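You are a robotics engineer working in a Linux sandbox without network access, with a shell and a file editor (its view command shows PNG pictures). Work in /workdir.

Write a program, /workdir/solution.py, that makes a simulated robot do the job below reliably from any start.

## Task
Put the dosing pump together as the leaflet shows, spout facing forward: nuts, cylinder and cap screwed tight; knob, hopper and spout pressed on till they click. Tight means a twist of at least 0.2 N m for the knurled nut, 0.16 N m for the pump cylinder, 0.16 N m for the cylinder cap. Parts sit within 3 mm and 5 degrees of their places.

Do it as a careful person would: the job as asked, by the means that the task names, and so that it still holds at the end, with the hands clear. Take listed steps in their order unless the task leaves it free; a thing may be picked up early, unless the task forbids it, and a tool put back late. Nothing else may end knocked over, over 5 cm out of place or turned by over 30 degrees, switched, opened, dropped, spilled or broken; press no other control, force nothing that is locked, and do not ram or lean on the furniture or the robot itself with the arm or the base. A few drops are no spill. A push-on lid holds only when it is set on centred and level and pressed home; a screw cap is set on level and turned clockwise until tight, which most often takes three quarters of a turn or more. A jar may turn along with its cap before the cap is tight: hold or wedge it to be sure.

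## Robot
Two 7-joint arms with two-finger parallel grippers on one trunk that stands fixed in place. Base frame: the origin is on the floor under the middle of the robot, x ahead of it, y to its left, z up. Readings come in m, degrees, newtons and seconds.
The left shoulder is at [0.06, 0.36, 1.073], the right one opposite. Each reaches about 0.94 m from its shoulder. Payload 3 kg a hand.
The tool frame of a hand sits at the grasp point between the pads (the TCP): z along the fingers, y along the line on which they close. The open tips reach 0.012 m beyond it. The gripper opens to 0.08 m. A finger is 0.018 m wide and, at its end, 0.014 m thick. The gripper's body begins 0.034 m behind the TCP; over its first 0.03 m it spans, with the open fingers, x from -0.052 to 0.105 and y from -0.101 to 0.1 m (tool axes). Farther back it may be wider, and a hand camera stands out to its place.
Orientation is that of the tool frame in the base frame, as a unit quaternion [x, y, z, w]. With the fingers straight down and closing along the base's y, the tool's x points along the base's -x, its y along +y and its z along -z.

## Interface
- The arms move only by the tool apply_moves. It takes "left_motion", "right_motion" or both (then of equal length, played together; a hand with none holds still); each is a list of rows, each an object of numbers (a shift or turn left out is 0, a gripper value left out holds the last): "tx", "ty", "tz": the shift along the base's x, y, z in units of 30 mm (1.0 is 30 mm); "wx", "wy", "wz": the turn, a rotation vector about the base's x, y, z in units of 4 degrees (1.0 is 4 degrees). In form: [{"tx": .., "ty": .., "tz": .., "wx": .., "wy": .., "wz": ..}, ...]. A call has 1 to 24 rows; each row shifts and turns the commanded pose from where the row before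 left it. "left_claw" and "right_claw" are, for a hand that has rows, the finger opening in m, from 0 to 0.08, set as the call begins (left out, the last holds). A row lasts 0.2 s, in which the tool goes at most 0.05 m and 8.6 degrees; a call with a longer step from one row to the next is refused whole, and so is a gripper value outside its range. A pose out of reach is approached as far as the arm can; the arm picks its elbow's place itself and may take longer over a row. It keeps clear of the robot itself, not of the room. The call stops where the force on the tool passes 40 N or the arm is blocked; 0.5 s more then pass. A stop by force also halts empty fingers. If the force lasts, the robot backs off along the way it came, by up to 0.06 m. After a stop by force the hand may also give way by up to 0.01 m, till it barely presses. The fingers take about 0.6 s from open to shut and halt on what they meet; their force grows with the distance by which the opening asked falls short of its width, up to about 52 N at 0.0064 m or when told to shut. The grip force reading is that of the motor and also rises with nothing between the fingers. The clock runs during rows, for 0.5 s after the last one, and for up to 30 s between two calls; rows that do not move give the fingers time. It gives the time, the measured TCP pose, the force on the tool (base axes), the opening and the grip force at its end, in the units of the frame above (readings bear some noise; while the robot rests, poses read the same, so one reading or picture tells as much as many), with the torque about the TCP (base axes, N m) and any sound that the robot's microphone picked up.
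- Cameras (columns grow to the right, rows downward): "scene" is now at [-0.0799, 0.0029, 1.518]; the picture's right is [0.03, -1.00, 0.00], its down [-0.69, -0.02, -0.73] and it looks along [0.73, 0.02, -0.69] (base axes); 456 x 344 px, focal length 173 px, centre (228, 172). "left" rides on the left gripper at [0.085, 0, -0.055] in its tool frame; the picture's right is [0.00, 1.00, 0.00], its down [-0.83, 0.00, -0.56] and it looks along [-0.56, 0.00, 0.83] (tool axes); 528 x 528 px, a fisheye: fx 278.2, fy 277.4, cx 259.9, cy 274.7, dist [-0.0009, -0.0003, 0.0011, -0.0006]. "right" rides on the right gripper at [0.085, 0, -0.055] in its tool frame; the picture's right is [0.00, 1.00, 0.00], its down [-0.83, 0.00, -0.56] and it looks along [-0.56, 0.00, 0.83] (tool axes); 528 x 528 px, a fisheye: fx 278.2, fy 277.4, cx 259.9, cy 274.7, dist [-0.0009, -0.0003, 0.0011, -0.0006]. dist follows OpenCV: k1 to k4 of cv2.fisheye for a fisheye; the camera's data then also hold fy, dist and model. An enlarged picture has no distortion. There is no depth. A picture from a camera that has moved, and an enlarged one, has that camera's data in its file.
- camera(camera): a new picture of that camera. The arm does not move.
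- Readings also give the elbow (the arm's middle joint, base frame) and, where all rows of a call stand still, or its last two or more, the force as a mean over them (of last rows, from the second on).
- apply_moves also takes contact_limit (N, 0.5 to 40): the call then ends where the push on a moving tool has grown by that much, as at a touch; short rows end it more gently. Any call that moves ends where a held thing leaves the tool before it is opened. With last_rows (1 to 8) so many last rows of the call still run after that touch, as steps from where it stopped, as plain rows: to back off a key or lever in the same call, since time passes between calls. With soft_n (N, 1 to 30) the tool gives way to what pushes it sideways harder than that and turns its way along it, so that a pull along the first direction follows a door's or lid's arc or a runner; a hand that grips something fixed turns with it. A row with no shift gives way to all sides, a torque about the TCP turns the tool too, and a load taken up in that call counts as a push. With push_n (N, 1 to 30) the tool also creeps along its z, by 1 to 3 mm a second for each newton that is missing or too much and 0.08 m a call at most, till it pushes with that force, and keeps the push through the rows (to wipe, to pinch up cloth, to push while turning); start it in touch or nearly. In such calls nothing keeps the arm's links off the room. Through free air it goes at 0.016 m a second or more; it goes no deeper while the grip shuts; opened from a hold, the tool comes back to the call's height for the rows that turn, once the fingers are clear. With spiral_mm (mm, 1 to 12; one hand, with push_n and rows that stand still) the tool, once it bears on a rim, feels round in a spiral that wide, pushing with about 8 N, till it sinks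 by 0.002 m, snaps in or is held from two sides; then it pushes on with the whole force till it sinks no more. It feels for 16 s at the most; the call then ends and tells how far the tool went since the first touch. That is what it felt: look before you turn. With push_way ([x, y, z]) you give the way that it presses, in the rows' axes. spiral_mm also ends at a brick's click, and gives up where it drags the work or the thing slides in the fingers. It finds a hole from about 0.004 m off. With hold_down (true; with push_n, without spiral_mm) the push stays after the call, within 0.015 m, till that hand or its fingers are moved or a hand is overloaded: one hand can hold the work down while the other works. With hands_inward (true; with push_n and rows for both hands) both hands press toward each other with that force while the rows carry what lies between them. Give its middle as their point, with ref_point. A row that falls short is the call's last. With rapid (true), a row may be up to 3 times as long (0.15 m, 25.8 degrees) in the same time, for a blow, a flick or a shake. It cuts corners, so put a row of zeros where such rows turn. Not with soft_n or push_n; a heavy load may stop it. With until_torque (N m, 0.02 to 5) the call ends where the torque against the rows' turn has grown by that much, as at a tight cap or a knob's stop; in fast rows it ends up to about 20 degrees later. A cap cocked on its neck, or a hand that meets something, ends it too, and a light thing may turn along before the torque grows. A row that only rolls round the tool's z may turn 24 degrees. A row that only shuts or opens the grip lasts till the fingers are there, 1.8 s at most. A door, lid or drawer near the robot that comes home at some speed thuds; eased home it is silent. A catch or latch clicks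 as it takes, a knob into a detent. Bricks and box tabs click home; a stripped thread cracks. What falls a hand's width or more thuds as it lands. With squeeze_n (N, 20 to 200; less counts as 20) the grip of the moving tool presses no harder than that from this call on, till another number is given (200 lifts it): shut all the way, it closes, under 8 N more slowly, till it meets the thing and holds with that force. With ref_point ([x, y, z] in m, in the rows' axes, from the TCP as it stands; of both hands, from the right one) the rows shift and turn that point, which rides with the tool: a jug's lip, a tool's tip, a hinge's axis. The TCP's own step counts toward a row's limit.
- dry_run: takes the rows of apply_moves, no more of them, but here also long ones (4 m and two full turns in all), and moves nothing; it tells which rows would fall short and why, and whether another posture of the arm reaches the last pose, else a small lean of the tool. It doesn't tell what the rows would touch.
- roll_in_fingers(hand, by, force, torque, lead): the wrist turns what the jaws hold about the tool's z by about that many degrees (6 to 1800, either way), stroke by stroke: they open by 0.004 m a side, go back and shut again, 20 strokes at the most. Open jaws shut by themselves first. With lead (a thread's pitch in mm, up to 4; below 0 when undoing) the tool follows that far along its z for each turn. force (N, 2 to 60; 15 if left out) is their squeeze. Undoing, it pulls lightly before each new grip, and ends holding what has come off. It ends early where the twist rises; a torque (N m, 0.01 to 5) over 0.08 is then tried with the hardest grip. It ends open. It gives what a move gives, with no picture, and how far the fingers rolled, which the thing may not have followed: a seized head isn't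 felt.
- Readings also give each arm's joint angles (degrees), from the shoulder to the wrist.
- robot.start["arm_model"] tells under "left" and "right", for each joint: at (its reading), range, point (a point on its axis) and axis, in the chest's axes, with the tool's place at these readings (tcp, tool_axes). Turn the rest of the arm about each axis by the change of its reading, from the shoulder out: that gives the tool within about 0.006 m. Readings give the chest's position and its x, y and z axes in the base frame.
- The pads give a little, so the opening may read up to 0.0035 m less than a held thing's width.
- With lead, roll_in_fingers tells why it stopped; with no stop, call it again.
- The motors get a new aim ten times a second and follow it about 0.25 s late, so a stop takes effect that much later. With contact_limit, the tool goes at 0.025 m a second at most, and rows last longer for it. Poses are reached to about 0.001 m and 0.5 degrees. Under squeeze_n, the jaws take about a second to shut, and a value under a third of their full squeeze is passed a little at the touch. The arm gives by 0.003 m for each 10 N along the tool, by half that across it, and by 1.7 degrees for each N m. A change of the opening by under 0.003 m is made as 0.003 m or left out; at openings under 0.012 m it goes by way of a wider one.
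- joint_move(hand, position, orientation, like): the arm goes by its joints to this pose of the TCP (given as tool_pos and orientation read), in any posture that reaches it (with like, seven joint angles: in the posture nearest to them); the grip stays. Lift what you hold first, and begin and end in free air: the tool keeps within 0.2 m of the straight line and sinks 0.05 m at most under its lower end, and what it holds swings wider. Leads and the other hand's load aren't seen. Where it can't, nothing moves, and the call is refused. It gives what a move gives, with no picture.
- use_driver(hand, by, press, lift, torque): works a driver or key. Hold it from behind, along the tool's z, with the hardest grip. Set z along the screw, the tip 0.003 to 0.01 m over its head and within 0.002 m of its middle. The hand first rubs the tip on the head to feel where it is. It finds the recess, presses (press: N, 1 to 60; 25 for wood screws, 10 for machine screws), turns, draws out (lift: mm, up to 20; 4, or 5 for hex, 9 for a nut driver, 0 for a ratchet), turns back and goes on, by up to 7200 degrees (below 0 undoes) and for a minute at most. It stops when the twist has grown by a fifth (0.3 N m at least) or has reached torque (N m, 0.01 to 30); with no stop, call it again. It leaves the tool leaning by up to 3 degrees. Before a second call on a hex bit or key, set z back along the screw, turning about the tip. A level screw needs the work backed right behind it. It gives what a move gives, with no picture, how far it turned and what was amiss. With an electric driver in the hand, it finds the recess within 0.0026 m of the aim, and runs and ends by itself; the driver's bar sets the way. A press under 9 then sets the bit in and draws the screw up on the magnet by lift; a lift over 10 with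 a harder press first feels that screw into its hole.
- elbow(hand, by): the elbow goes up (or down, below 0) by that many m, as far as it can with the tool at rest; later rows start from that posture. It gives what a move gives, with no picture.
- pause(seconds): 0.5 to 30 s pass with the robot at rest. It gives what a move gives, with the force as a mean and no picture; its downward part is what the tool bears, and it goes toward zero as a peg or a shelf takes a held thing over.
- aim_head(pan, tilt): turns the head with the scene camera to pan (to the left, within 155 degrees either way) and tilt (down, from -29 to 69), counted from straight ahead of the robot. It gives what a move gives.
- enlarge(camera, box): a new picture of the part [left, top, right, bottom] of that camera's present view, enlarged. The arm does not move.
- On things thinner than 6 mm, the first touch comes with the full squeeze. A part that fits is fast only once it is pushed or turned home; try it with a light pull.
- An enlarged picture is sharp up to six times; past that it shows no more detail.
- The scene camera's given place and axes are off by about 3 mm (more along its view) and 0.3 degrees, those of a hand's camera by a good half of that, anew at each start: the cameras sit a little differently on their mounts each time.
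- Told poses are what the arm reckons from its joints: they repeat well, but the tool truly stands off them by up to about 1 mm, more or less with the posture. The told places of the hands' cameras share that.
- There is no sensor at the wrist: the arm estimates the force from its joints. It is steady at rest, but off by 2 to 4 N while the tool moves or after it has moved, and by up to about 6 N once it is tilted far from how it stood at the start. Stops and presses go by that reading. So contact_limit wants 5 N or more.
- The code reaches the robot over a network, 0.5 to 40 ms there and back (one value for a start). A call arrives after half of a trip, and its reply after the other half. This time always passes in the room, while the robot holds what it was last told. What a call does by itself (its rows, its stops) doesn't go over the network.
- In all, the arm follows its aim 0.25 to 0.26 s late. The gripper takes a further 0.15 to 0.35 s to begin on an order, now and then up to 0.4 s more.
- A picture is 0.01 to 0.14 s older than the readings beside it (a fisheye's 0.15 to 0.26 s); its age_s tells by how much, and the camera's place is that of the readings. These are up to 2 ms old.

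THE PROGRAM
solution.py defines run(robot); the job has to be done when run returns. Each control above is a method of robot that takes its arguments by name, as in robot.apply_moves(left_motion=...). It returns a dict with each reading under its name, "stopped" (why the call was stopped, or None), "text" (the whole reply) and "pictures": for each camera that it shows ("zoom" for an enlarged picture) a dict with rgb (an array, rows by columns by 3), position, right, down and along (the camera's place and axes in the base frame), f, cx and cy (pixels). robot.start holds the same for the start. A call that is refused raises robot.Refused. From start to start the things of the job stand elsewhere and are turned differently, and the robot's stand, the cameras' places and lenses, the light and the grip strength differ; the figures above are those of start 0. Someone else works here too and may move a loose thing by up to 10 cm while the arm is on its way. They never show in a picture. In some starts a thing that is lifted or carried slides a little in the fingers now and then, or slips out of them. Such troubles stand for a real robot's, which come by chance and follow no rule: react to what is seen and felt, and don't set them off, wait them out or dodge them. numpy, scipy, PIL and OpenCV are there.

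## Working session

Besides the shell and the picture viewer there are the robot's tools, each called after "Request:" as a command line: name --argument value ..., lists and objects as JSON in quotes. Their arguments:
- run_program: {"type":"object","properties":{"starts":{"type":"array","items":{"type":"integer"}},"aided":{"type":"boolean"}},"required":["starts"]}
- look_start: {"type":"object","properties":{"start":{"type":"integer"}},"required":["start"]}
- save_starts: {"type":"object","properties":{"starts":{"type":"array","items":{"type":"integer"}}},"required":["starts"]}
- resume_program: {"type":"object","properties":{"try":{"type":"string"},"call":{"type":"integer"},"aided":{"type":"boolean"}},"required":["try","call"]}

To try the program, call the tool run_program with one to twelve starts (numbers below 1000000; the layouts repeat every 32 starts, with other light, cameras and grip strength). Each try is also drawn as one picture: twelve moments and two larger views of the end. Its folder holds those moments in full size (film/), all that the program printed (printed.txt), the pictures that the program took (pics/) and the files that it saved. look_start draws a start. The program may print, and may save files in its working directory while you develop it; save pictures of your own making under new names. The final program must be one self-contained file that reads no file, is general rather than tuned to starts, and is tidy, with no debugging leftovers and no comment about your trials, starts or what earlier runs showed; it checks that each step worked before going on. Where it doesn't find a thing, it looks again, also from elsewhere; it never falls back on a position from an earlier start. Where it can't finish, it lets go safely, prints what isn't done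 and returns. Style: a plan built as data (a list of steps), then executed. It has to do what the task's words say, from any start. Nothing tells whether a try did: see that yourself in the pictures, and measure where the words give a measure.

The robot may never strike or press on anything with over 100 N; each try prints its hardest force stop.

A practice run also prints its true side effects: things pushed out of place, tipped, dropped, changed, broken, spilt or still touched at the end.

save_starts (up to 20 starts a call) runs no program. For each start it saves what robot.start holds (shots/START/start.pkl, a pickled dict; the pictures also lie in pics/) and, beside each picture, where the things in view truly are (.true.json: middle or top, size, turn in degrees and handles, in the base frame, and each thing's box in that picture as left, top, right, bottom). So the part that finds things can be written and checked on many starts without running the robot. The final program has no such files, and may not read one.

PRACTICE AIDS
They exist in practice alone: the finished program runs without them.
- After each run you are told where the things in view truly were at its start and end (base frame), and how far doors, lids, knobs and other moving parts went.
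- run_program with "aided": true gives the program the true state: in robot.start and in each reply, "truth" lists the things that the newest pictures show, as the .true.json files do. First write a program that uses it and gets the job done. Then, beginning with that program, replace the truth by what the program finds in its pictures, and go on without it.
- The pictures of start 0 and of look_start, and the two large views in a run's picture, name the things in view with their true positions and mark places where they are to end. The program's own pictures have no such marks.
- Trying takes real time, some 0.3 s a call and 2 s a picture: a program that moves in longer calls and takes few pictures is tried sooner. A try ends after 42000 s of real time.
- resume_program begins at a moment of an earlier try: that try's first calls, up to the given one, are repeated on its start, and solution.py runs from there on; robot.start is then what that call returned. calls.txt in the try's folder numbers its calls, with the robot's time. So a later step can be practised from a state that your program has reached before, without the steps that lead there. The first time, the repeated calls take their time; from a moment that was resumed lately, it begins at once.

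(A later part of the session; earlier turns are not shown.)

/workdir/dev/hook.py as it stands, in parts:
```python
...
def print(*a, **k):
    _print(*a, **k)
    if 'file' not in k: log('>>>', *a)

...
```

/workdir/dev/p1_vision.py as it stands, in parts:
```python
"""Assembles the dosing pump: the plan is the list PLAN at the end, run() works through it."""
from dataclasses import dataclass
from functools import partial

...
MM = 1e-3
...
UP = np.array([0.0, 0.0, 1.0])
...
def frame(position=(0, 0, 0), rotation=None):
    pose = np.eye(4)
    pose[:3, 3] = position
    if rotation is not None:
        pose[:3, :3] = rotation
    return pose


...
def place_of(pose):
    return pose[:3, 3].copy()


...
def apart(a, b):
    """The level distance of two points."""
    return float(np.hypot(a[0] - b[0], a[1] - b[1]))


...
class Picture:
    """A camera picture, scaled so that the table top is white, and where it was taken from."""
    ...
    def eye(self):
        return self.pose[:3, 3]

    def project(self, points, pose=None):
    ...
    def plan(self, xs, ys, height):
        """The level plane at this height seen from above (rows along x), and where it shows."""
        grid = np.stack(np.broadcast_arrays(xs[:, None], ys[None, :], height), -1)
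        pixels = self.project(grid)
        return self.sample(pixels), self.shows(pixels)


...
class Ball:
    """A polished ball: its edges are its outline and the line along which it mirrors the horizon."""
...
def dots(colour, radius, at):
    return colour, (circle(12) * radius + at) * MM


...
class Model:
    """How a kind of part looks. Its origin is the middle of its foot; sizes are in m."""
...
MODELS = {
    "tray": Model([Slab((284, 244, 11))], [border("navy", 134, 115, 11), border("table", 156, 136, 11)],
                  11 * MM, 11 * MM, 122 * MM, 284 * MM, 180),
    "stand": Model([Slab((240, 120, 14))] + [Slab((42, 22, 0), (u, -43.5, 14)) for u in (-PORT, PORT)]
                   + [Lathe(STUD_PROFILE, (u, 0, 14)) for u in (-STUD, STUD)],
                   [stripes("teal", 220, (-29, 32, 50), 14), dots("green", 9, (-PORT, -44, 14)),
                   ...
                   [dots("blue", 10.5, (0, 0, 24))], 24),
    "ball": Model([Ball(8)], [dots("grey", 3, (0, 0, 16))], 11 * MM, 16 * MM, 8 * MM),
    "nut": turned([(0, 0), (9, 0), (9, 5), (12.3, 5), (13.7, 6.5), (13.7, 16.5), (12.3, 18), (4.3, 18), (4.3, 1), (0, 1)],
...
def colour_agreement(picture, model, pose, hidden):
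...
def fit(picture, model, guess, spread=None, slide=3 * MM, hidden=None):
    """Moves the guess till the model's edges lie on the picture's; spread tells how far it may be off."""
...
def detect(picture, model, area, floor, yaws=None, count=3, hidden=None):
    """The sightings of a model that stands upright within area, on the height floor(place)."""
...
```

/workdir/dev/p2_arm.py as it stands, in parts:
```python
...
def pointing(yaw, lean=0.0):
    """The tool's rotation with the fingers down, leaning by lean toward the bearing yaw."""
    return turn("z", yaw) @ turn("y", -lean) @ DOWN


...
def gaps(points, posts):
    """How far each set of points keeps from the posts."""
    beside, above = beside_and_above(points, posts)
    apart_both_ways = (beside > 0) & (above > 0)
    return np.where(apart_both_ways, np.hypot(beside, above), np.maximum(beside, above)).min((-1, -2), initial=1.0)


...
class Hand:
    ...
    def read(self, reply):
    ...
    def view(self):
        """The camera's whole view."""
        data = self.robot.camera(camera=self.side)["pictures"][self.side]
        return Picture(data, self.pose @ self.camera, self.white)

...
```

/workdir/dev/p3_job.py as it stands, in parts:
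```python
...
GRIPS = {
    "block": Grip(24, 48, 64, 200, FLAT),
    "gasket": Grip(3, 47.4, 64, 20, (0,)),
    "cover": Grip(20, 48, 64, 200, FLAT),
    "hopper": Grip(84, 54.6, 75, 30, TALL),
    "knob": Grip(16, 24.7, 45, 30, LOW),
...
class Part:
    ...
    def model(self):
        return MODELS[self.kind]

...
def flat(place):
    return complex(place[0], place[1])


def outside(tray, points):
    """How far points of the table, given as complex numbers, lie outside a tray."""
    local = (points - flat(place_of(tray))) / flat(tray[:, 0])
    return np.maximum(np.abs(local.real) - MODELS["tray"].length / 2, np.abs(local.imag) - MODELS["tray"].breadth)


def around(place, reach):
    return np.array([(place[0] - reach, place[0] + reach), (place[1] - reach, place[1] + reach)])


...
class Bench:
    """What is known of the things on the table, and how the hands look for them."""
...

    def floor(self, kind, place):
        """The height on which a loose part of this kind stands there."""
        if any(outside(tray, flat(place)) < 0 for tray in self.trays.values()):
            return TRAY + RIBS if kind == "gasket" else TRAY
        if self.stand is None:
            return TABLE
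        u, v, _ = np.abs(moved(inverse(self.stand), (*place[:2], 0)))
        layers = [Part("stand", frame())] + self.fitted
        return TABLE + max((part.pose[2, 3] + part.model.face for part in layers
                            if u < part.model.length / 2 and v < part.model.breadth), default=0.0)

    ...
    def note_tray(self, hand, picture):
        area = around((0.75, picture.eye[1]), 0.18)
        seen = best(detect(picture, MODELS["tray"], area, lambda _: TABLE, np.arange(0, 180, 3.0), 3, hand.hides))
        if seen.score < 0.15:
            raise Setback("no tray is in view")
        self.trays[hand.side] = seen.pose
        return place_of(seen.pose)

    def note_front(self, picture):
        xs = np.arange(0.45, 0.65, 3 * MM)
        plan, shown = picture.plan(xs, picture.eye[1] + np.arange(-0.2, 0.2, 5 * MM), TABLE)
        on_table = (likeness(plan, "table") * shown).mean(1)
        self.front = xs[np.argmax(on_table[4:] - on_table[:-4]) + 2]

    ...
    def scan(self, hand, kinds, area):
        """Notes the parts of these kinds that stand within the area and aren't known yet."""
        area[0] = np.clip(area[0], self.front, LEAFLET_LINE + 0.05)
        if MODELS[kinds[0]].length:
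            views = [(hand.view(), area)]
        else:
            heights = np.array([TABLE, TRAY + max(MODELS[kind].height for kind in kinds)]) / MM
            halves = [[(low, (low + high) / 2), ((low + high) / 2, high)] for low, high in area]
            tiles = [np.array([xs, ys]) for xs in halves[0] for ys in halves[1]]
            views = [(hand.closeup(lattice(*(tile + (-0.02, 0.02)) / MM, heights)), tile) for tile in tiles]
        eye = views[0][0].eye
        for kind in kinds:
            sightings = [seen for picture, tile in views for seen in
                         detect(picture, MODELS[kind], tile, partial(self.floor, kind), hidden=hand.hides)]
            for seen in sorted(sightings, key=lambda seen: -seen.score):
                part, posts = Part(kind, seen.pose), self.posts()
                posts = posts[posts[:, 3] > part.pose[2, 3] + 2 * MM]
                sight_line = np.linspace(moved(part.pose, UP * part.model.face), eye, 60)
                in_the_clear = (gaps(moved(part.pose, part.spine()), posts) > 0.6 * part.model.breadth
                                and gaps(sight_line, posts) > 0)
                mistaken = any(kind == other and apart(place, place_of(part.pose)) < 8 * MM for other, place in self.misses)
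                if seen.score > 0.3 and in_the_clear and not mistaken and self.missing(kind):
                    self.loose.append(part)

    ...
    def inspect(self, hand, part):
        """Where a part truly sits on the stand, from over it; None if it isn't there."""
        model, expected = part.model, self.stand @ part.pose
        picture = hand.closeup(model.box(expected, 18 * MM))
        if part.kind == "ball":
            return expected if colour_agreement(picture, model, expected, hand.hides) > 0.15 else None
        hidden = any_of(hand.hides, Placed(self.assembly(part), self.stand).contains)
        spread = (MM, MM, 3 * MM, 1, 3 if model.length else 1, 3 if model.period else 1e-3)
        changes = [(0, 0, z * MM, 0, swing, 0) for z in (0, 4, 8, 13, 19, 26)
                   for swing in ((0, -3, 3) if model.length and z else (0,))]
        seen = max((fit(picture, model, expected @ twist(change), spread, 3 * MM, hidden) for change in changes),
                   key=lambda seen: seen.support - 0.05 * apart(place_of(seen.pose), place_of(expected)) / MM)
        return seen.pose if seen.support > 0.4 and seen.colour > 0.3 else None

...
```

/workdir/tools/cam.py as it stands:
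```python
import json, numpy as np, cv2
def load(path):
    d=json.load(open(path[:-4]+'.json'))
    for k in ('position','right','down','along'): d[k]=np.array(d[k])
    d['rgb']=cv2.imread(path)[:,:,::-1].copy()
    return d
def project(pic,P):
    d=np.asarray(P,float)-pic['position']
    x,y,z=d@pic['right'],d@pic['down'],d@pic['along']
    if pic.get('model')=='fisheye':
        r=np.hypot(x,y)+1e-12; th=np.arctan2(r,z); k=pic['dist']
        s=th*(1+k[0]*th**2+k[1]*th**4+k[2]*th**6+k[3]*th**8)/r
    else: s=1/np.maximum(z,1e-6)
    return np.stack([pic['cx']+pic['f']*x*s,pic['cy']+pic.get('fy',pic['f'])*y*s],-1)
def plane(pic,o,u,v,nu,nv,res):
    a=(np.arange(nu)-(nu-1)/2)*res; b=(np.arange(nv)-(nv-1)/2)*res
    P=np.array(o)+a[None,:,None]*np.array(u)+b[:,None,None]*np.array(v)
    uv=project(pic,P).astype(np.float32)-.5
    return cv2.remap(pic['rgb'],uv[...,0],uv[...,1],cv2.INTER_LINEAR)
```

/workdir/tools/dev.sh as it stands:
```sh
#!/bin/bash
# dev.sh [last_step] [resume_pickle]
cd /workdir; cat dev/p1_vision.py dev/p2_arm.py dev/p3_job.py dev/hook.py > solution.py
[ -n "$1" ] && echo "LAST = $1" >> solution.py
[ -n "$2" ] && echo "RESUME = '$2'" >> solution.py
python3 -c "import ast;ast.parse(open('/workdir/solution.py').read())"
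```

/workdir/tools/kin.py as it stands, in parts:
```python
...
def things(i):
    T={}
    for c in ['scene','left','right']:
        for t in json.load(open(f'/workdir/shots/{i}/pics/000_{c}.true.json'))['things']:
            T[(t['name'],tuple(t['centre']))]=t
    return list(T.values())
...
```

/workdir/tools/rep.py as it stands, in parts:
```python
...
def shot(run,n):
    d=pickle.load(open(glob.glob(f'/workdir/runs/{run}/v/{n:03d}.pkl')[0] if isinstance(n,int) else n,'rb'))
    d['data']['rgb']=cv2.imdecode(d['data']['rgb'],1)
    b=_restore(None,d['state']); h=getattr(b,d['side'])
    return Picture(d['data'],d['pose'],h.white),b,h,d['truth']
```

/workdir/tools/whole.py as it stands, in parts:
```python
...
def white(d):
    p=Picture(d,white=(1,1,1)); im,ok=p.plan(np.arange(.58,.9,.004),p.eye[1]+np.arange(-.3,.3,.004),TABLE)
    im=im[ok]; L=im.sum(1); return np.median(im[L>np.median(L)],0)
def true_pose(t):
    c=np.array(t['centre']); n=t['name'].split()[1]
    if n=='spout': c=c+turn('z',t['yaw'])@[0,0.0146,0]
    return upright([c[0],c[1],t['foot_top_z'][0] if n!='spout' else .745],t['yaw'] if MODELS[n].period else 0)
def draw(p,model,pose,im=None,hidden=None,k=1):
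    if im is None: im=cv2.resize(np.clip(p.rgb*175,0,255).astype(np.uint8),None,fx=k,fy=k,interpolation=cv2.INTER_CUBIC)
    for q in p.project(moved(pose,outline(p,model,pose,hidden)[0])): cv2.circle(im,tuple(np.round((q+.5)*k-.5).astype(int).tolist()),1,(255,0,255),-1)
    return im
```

```bash
cd /workdir && cat tools/t_ball.py; echo -----; cat tools/t_scan.py; echo -----; cat tools/rep.py; echo -----; cat dev/hook_skip.py; echo ----; cat tools/lg.sh; ls runs | tail -20
```

```text
exec(open('/workdir/tools/rep.py').read())
def balls(run,ns):
    out=[]
    for n in ns:
        p,b,h,tr=shot(run,n)
        true=[t['centre'] for t in tr if 'ball' in t['name']]
        # tile = what the picture shows
        xs,ys=np.arange(b.front,.95,.01),np.arange(-.6,.6,.01); _,sh=p.plan(xs,ys,.75)
        if sh.sum()<20: continue
        area=np.array([(xs[sh.any(1)].min(),xs[sh.any(1)].max()),(ys[sh.any(0)].min(),ys[sh.any(0)].max())])
        area[1]=np.clip(area[1],p.eye[1]-.25,p.eye[1]+.25)
        for s in detect(p,MODELS['ball'],area,partial(b.floor,'ball'),hidden=h.hides,count=4):
            ok=any(apart(t,place_of(s.pose))<.004 for t in true)
            if ok or s.score>.25: out.append(('T' if ok else 'f')+f'{s.support:.2f}/{s.colour:.2f}')
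    print(run,' '.join(sorted(out)))
for r in sorted(glob.glob('/workdir/runs/029_start*')): balls(r.split('/')[-1],range(4,8))
balls('028_start3',range(35,47))
-----
exec(open('/workdir/tools/whole.py').read())
class R: pass
for i in sorted(map(int,os.listdir('/workdir/data/survey'))):
    fs=sorted(glob.glob(f'/workdir/data/survey/{i}/*.png')); D=[load(f) for f in fs]
    r=R(); r.start=pickle.load(open(f'/workdir/shots/{i}/start.pkl','rb')); b=Bench(r); T=things(i)
    L=Picture(D[0],white=white(D[0])); W=Picture(D[1],white=white(D[1])); Z=Picture(D[2],white=white(D[1]))
    b.left.pose=frame((.70,.32,1.04),pointing(0)); b.right.pose=frame((.72,-.2,1.0),pointing(0))
    b.left.view=lambda:L; b.right.view=lambda:W; b.right.closeup=lambda p:Z
    out=f'{i:2d}'; t0=time.process_time()
    for hand,plates in ((b.right,False),(b.left,True)):
        v=hand.view(); b.note_front(v); t=b.note_tray(hand,v); c=flat(t); sc=fit(v,MODELS['tray'],b.trays[hand.side],hidden=hand.hides)
        kinds=[k for k in GRIPS if bool(MODELS[k].length)==plates]
        mid=np.mean([true_pose(x)[:2,3] for x in T if x['name'].split()[1] in kinds],0)
        out+=f' front {b.front:.3f} tray {sc.support:.2f} {sc.colour:.2f} yaw {wrapped(yaw_of(b.trays[hand.side])-[x for x in T if x['name'].split()[1]==('block' if plates else 'spout')][0]['yaw'],180):.1f} off {np.array([c.real,c.imag])-mid}'
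        b.scan(hand,kinds,around((c.real,c.imag),.14))
    print(out,'%.1fs'%(time.process_time()-t0))
    o=''
    for p in b.loose:
        tr=min((true_pose(t) for t in T if t['name'].split()[1]==p.kind),key=lambda q:apart(q[:2,3],p.pose[:2,3]))
        o+=f' {p.kind[:4]} {apart(tr[:2,3],p.pose[:2,3])*1e3:.0f}'+(f'/{wrapped(yaw_of(p.pose)-yaw_of(tr),p.model.period):.0f}' if p.model.period else '')
    print('  ',len(b.loose),o)
-----
# replay helpers: load a picture saved by the hook
exec(open('/workdir/tools/whole.py').read())
_h=open('/workdir/dev/hook.py').read()
exec(_h[_h.index('def _restore'):_h.index('def _flush')])
def shot(run,n):
    d=pickle.load(open(glob.glob(f'/workdir/runs/{run}/v/{n:03d}.pkl')[0] if isinstance(n,int) else n,'rb'))
    d['data']['rgb']=cv2.imdecode(d['data']['rgb'],1)
    b=_restore(None,d['state']); h=getattr(b,d['side'])
    return Picture(d['data'],d['pose'],h.white),b,h,d['truth']
-----
def _carry_out(step, bench, refused):
    for attempt in range(3):
        try:
            if attempt: bench.recover()
            step.do(bench)
            return True
        except (Setback, refused) as trouble:
            print(f"Setback in {step}: {str(trouble)[:90]}")
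            if 'left the tool' in str(trouble):
                spot = place_of(bench.busy.pose)
                bench.recover()
                hand = bench.overlook(spot); hand.view()
                ts = [t for t in _G['truth'] if step.kind in t['name'].split()[-1]]
                print('DROP', step.kind, _mm(spot), [(t['centre'], t['yaw'], t['tilt'], t['foot_top_z']) for t in ts])
                for t in ts:
                    hand = bench.overlook(t['centre']); hand.closeup(t['centre'] + lattice((-70, 70), (-70, 70), 0))
                return step.kind not in ('block', 'cover', 'cylinder', 'piston')
    return getattr(step, 'kind', '') in ('seat', 'ball', 'nut', 'knob', 'hopper', 'spout', 'cap')
----
#!/bin/bash
# lg.sh run first_step [last_step] [maxlines]
a=$2; b=$((${3:-$2}+1))
awk -v a="=== step $a:" -v b="=== step $b:" 'index($0,a){p=1} index($0,b){p=0} p' /workdir/runs/$1/log.txt | sed -E 's/ stops so far[^s]*st at [0-9]+ N//; s/stopped in row ([0-9]+) \([a-z]+ hand\): the force on the tool changed.*/STOP-contact r\1/; s/; the commanded pose is now.*//; s/\(the readings are from.*//; s/ apply / /; s/ ez[0-9.]+//; s/^\[ *([0-9]+) +([0-9]+)\.[0-9]\] +/\1 /; s/contact_limit/cl/; s/squeeze_n/sq/; s/[{}'"'"']//g; s/ col 0.00//; s/ tilt 0$//; s/, /,/g; s/ (left|right) (closeup|view) f[0-9]+//' | awk '/picture/{pic=$3; next} {if(pic!="" && /fit/){printf "p%s ",pic; pic=""} print}' | cut -c1-${W:-210} | head -${4:-200}
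025_start0
026_start0
027_start0
028_start0
028_start1
028_start2
028_start3
029_start10
029_start11
029_start12
029_start4
029_start5
029_start6
029_start7
029_start9
030_start10
030_start4
030_start6
030_start9
031_start9
```

```bash
cd /workdir; cat tools/whole.py; grep -n '"ball"' dev/p1_old.py | head; git log 2>/dev/null | head -3
```

```text
import sys,glob,time,os; sys.path.insert(0,'/workdir/tools')
from cam import load
from kin import things,pickle
for f in ('p1_vision','p2_arm','p3_job'): exec(compile(open(f'/workdir/dev/{f}.py').read(),f,'exec'))
np.set_printoptions(precision=3,suppress=True,linewidth=200)
def white(d):
    p=Picture(d,white=(1,1,1)); im,ok=p.plan(np.arange(.58,.9,.004),p.eye[1]+np.arange(-.3,.3,.004),TABLE)
    im=im[ok]; L=im.sum(1); return np.median(im[L>np.median(L)],0)
def true_pose(t):
    c=np.array(t['centre']); n=t['name'].split()[1]
    if n=='spout': c=c+turn('z',t['yaw'])@[0,0.0146,0]
    return upright([c[0],c[1],t['foot_top_z'][0] if n!='spout' else .745],t['yaw'] if MODELS[n].period else 0)
def draw(p,model,pose,im=None,hidden=None,k=1):
    if im is None: im=cv2.resize(np.clip(p.rgb*175,0,255).astype(np.uint8),None,fx=k,fy=k,interpolation=cv2.INTER_CUBIC)
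    for q in p.project(moved(pose,outline(p,model,pose,hidden)[0])): cv2.circle(im,tuple(np.round((q+.5)*k-.5).astype(int).tolist()),1,(255,0,255),-1)
    return im
336:    "ball": Model([Ball(8)], [dots("grey", 3, (0, 0, 16)), dots("navy", 11.5, (0, 0, 6))], 8 * MM, 16 * MM, 8 * MM),
```

```bash
cd /workdir && python3 - <<'E'
import re
p='dev/p1_vision.py'; s=open(p).read()
s=s.replace('''"ball": Model([Ball(8)], [dots("grey", 3, (0, 0, 16))], 11 * MM, 16 * MM, 8 * MM),''','''"ball": Model([Ball(8)], [dots("grey", 3, (0, 0, 16)), dots("navy or teal or table", 11.5, (0, 0, 6))],
                  11 * MM, 16 * MM, 8 * MM),''')
open(p,'w').write(s)
E
time python3 tools/t_ball.py; time python3 tools/t_scan.py 2>&1 | grep -v front
```

```text
029_start10 T0.34/0.99 T0.41/0.99 T0.45/0.95 f0.26/0.78 f0.26/0.84 f0.27/0.88 f0.28/0.95 f0.30/0.94 f0.31/0.84 f0.32/0.86 f0.33/1.00 f0.34/0.81 f0.40/0.89
029_start11 T0.40/0.93 T0.42/0.86 T0.49/0.91 f0.29/0.75 f0.30/0.78 f0.32/0.61 f0.35/0.66 f0.35/0.67 f0.36/0.77
029_start12 T0.37/1.00 T0.42/1.00 T0.49/1.00 T0.51/1.00 f0.30/0.87 f0.31/0.91 f0.33/0.82 f0.33/0.84 f0.35/0.80 f0.53/0.72 f0.55/0.77
029_start4 T0.42/1.00 T0.51/1.00 T0.58/0.99 f0.28/1.00 f0.29/0.87 f0.29/0.98 f0.30/0.86 f0.33/0.85 f0.38/0.87 f0.41/0.92
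029_start5 T0.40/1.00 T0.42/1.00 T0.45/1.00 f0.25/0.89 f0.27/0.75 f0.27/0.79 f0.27/0.91 f0.33/0.92 f0.34/0.80 f0.35/0.88 f0.35/0.89 f0.46/0.93
029_start6 T0.26/1.00 T0.33/1.00 T0.40/1.00 f0.27/0.87 f0.32/0.90 f0.33/0.88 f0.38/0.89 f0.41/0.86 f0.48/0.69
029_start7 T0.40/1.00 T0.42/1.00 T0.42/1.00 T0.55/0.89 f0.28/0.77 f0.28/0.77 f0.28/0.87 f0.29/0.91 f0.31/0.94 f0.33/0.85 f0.33/0.89 f0.37/0.85 f0.48/0.65 f0.51/0.62
029_start9 T0.38/1.00 T0.44/0.99 T0.46/0.92 f0.25/0.84 f0.26/0.80 f0.27/0.97 f0.30/0.90 f0.30/0.92 f0.31/0.96 f0.39/0.99 f0.46/0.61
028_start3 T0.53/0.04 T0.63/1.00 T0.72/0.98 f0.25/0.90 f0.25/0.98 f0.26/0.99 f0.27/0.75 f0.27/0.76 f0.27/0.93 f0.28/0.75 f0.29/0.87 f0.30/0.94 f0.31/0.80 f0.31/0.94 f0.32/0.96 f0.32/1.00 f0.35/0.92 f0.37/1.00 f0.39/0.92 f0.40/0.70 f0.40/0.99 f0.41/0.73 f0.42/1.00 f0.42/1.00 f0.44/0.99 f0.46/0.85 f0.48/1.00 f0.54/0.88
   15  hopp 3 knob 2 spou 3/1 seat 2 seat 1 pist 3 cyli 1 cap 1 nut 3 nut 3 ball 3 ball 3 bloc 2/0 gask 3/0 cove 3/0
   15  hopp 6 knob 4 spou 10/-3 seat 3 seat 4 pist 5 cyli 3 cap 3 nut 6 nut 6 ball 6 ball 4 bloc 4/-0 gask 3/-0 cove 3/-0
   15  hopp 0 knob 1 spou 5/0 seat 0 seat 0 pist 1 cyli 1 cap 1 nut 1 nut 1 ball 183 ball 1 bloc 3/-0 gask 3/-0 cove 3/-0
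   15  hopp 2 knob 2 spou 5/0 seat 2 seat 2 pist 1 cyli 1 cap 2 nut 3 nut 2 ball 3 ball 3 bloc 2/-0 gask 2/-0 cove 3/-0
   15  hopp 3 knob 3 spou 4/2 seat 2 seat 3 pist 3 cyli 3 cap 3 nut 2 nut 3 ball 2 ball 3 bloc 1/0 gask 1/0 cove 1/0
   15  hopp 2 knob 2 spou 5/-0 seat 2 seat 1 pist 3 cyli 2 cap 2 nut 3 nut 2 ball 3 ball 182 bloc 3/0 gask 3/0 cove 4/0
   15  hopp 2 knob 1 spou 4/1 seat 1 seat 1 pist 2 cyli 2 cap 2 nut 1 nut 2 ball 3 ball 179 bloc 5/0 gask 4/0 cove 3/0
   15  hopp 0 knob 1 spou 6/1 seat 2 seat 1 pist 0 cyli 2 cap 2 nut 1 nut 1 ball 2 ball 1 bloc 2/0 gask 2/0 cove 2/0
   15  hopp 3 knob 3 spou 3/1 seat 2 seat 2 pist 3 cyli 3 cap 3 nut 3 nut 3 ball 2 ball 3 bloc 0/-0 gask 0/-0 cove 0/-0
   15  hopp 2 knob 3 spou 4/1 seat 4 seat 4 pist 3 cyli 3 cap 4 nut 4 nut 4 ball 6 ball 5 bloc 1/0 gask 1/0 cove 2/0
   15  hopp 4 knob 4 spou 7/0 seat 3 seat 3 pist 4 cyli 5 cap 3 nut 4 nut 3 ball 3 ball 3 bloc 1/0 gask 1/0 cove 1/0
real	0m6.317s
user	0m6.065s
sys	0m0.275s

real	1m23.498s
user	1m22.392s
sys	0m0.190s
```

```bash
cd /workdir && cat > /tmp/b.py <<'E'
exec(open('/workdir/tools/rep.py').read())
T=[];F=[]
def crop(p,pose):
    c=p.project(place_of(pose)+UP*.008); r=p.focal[0]*.022/np.linalg.norm(place_of(pose)-p.eye)
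    M=np.array([[r/48,0,c[0]-r],[0,r/48,c[1]-r]])
    return cv2.warpAffine(np.clip(p.rgb*175,0,255).astype(np.uint8),M,(96,96),flags=cv2.INTER_CUBIC|cv2.WARP_INVERSE_MAP)
def balls(run,ns):
    for n in ns:
        p,b,h,tr=shot(run,n)
        true=[t['centre'] for t in tr if 'ball' in t['name']]
        xs,ys=np.arange(b.front,.95,.01),np.arange(-.6,.6,.01); _,sh=p.plan(xs,ys,.75)
        if sh.sum()<20: continue
        area=np.array([(xs[sh.any(1)].min(),xs[sh.any(1)].max()),(ys[sh.any(0)].min(),ys[sh.any(0)].max())])
        area[1]=np.clip(area[1],p.eye[1]-.25,p.eye[1]+.25)
        for s in detect(p,MODELS['ball'],area,partial(b.floor,'ball'),hidden=h.hides,count=4):
            ok=any(apart(t,place_of(s.pose))<.004 for t in true)
            im=crop(p,s.pose); cv2.putText(im,f'{s.support:.2f}',(2,10),0,.35,(255,0,255))
            if ok: T.append(im)
            elif s.score>.36: F.append(im)
for r in sorted(glob.glob('/workdir/runs/029_start*')): balls(r.split('/')[-1],range(4,8))
balls('028_start3',range(35,47))
A=T+[np.zeros((96,96,3),np.uint8)]*(-len(T)%10)+F; A+=[np.zeros((96,96,3),np.uint8)]*(-len(A)%10)
cv2.imwrite('/tmp/a.png',np.vstack([np.hstack(A[i:i+10]) for i in range(0,len(A),10)])[:,:,::-1])
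E
python3 /tmp/b.py
```

```text
(no output)
```

View /tmp/a.png

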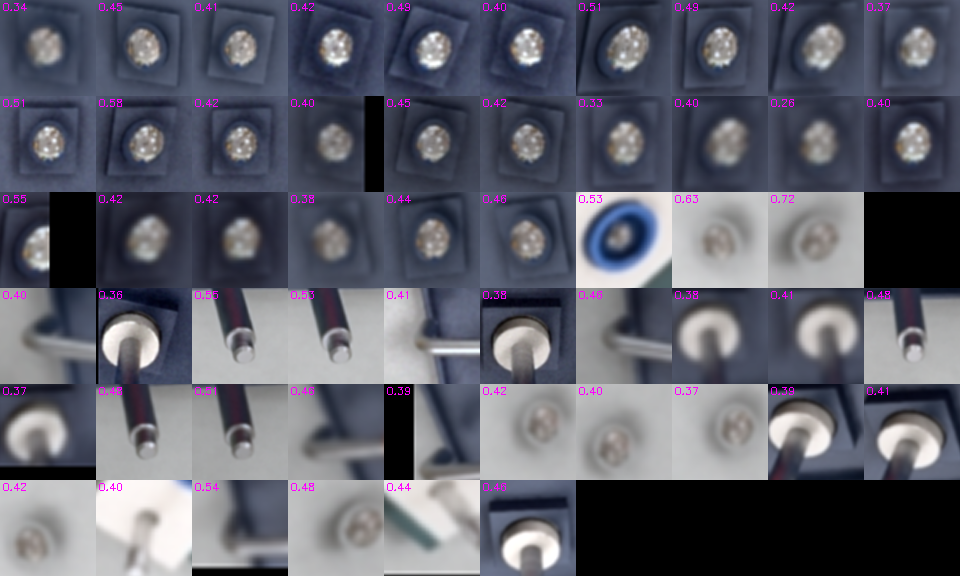

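```bash
cd /workdir && python3 - <<'E'
p='dev/p3_job.py'; s=open(p).read()
s=s.replace('''            for seen in sorted(sightings, key=lambda seen: -seen.score):
''','''            for seen in sorted(sightings, key=lambda seen: -seen.score - 0.2 * self.in_tray(place_of(seen.pose))):
''')
s=s.replace("and gaps(sight_line, posts) > 0)","and gaps(sight_line, posts) > 3 * MM)")
s=s.replace('''    def floor(self, kind, place):
        """The height on which a loose part of this kind stands there."""
        if any(outside(tray, flat(place)) < 0 for tray in self.trays.values()):
''','''    def in_tray(self, place):
        return any(outside(tray, flat(place)) < 0 for tray in self.trays.values())

    def floor(self, kind, place):
        """The height on which a loose part of this kind stands there."""
        if self.in_tray(place):
''')
s=s.replace('''            return expected if colour_agreement(picture, model, expected, hand.hides) > 0.15 else None
''','''            crown = replace(model, paint=model.paint[:1])
            return expected if colour_agreement(picture, crown, expected, hand.hides) > 0.15 else None
''')
open(p,'w').write(s)
p='dev/p1_vision.py'; s=open(p).read()
s=s.replace("from dataclasses import dataclass\n","from dataclasses import dataclass, replace\n")
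open(p,'w').write(s)
E
time python3 tools/t_scan.py 2>&1 | grep -v front; tools/dev.sh
```

```text
   15  hopp 3 knob 2 spou 3/1 seat 2 seat 1 pist 3 cyli 1 cap 1 nut 3 nut 3 ball 3 ball 3 bloc 2/0 gask 3/0 cove 3/0
   15  hopp 6 knob 4 spou 10/-3 seat 3 seat 4 pist 5 cyli 3 cap 3 nut 6 nut 6 ball 6 ball 4 bloc 4/-0 gask 3/-0 cove 3/-0
   15  hopp 0 knob 1 spou 5/0 seat 0 seat 0 pist 1 cyli 1 cap 1 nut 1 nut 1 ball 183 ball 1 bloc 3/-0 gask 3/-0 cove 3/-0
   15  hopp 2 knob 2 spou 5/0 seat 2 seat 2 pist 1 cyli 1 cap 2 nut 3 nut 2 ball 3 ball 3 bloc 2/-0 gask 2/-0 cove 3/-0
   15  hopp 3 knob 3 spou 4/2 seat 2 seat 3 pist 3 cyli 3 cap 3 nut 2 nut 3 ball 2 ball 3 bloc 1/0 gask 1/0 cove 1/0
   15  hopp 2 knob 2 spou 5/-0 seat 2 seat 1 pist 3 cyli 2 cap 2 nut 3 nut 2 ball 3 ball 3 bloc 3/0 gask 3/0 cove 4/0
   15  hopp 2 knob 1 spou 4/1 seat 1 seat 1 pist 2 cyli 2 cap 2 nut 1 nut 2 ball 3 ball 179 bloc 5/0 gask 4/0 cove 3/0
   15  hopp 0 knob 1 spou 6/1 seat 2 seat 1 pist 0 cyli 2 cap 2 nut 1 nut 1 ball 2 ball 1 bloc 2/0 gask 2/0 cove 2/0
   15  hopp 3 knob 3 spou 3/1 seat 2 seat 2 pist 3 cyli 3 cap 3 nut 3 nut 3 ball 2 ball 3 bloc 0/-0 gask 0/-0 cove 0/-0
   15  hopp 2 knob 3 spou 4/1 seat 4 seat 4 pist 3 cyli 3 cap 4 nut 4 nut 4 ball 6 ball 5 bloc 1/0 gask 1/0 cove 2/0
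   15  hopp 4 knob 4 spou 7/0 seat 3 seat 3 pist 4 cyli 5 cap 3 nut 4 nut 3 ball 3 ball 3 bloc 1/0 gask 1/0 cove 1/0
real	1m23.352s
user	1m21.733s
sys	0m0.289s
```

```bash
cd /workdir && cat > /tmp/b.py <<'E'
exec(open('/workdir/tools/whole.py').read())
class R: pass
ims=[]
for i in [sorted(map(int,os.listdir('/workdir/data/survey')))[k] for k in (2,6)]:
    fs=sorted(glob.glob(f'/workdir/data/survey/{i}/*.png')); D=[load(f) for f in fs]
    r=R(); r.start=pickle.load(open(f'/workdir/shots/{i}/start.pkl','rb')); b=Bench(r); T=things(i)
    W=Picture(D[1],white=white(D[1])); Z=Picture(D[2],white=white(D[1]))
    b.right.pose=frame((.72,-.2,1.0),pointing(0)); b.right.view=lambda:W; b.right.closeup=lambda p:Z
    hand=b.right; v=hand.view(); b.note_front(v); t=b.note_tray(hand,v)
    b.scan(hand,[k for k in GRIPS if not MODELS[k].length],around(t,.14))
    im=None
    for p in b.loose:
        if p.kind in('ball','piston'): im=draw(Z,p.model,p.pose,im); s=fit(Z,p.model,p.pose); print(p.kind,place_of(p.pose),s.support,s.colour)
    for x in T:
        if 'ball' in x['name']: s=fit(Z,MODELS['ball'],true_pose(x)); print('true',s.support,s.colour)
    ims.append(im)
cv2.imwrite('/tmp/a.png',np.hstack(ims)[:,:,::-1])
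E
python3 /tmp/b.py
```

```text
piston [ 0.86  -0.202  0.745] 0.6422264817228017 0.9999998807907104
ball [ 0.801 -0.323  0.745] 0.48390961923920783 0.9863824844360352
ball [ 0.662 -0.203  0.745] 0.4445899990852162 0.9983168840408325
true 0.43656252796753914 0.9991341829299927
true 0.457186996895201 0.9982304573059082
piston [ 0.877 -0.337  0.745] 0.6298573817575618 0.8165731430053711
ball [ 0.688 -0.274  0.745] 0.5713838434748708 0.9991067051887512
ball [ 0.781 -0.429  0.745] 0.4891140899236873 0.7210988998413086
true 0.3830329154675848 0.9996296763420105
true 0.5641273207845287 0.9991000890731812
```

View /tmp/a.png

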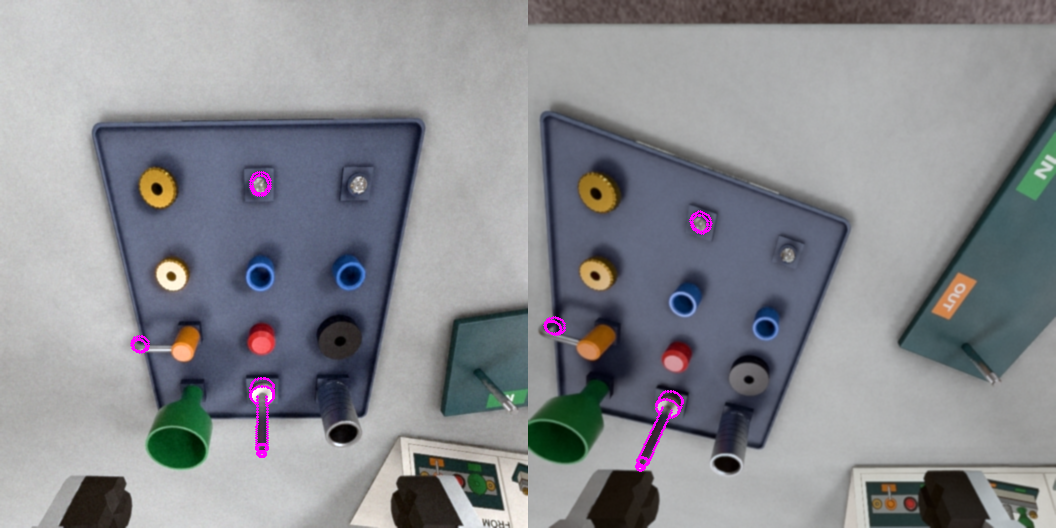

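```bash
cd /workdir && python3 - <<'E'
p='dev/p3_job.py'; s=open(p).read()
s=s.replace("- 0.2 * self.in_tray(place_of(seen.pose))):","- 0.25 * self.in_tray(seen.pose[:, 3], 20 * MM)):")
s=s.replace('''    def in_tray(self, place):
        return any(outside(tray, flat(place)) < 0 for''','''    def in_tray(self, place, inset=0.0):
        return any(outside(tray, flat(place)) < -inset for''')
open(p,'w').write(s)
E
python3 /tmp/b.py; tools/dev.sh
```

```text
piston [ 0.86  -0.202  0.745] 0.6422264817228017 0.9999998807907104
ball [ 0.662 -0.203  0.745] 0.4445899990852162 0.9983168840408325
ball [ 0.661 -0.128  0.745] 0.43393246003618113 0.9990733861923218
true 0.43656252796753914 0.9991341829299927
true 0.457186996895201 0.9982304573059082
piston [ 0.877 -0.337  0.745] 0.6298573817575618 0.8165731430053711
ball [ 0.688 -0.274  0.745] 0.5713838434748708 0.9991067051887512
ball [ 0.713 -0.203  0.745] 0.41571391013546055 0.9972153902053833
true 0.3830329154675848 0.9996296763420105
true 0.5641273207845287 0.9991000890731812
```

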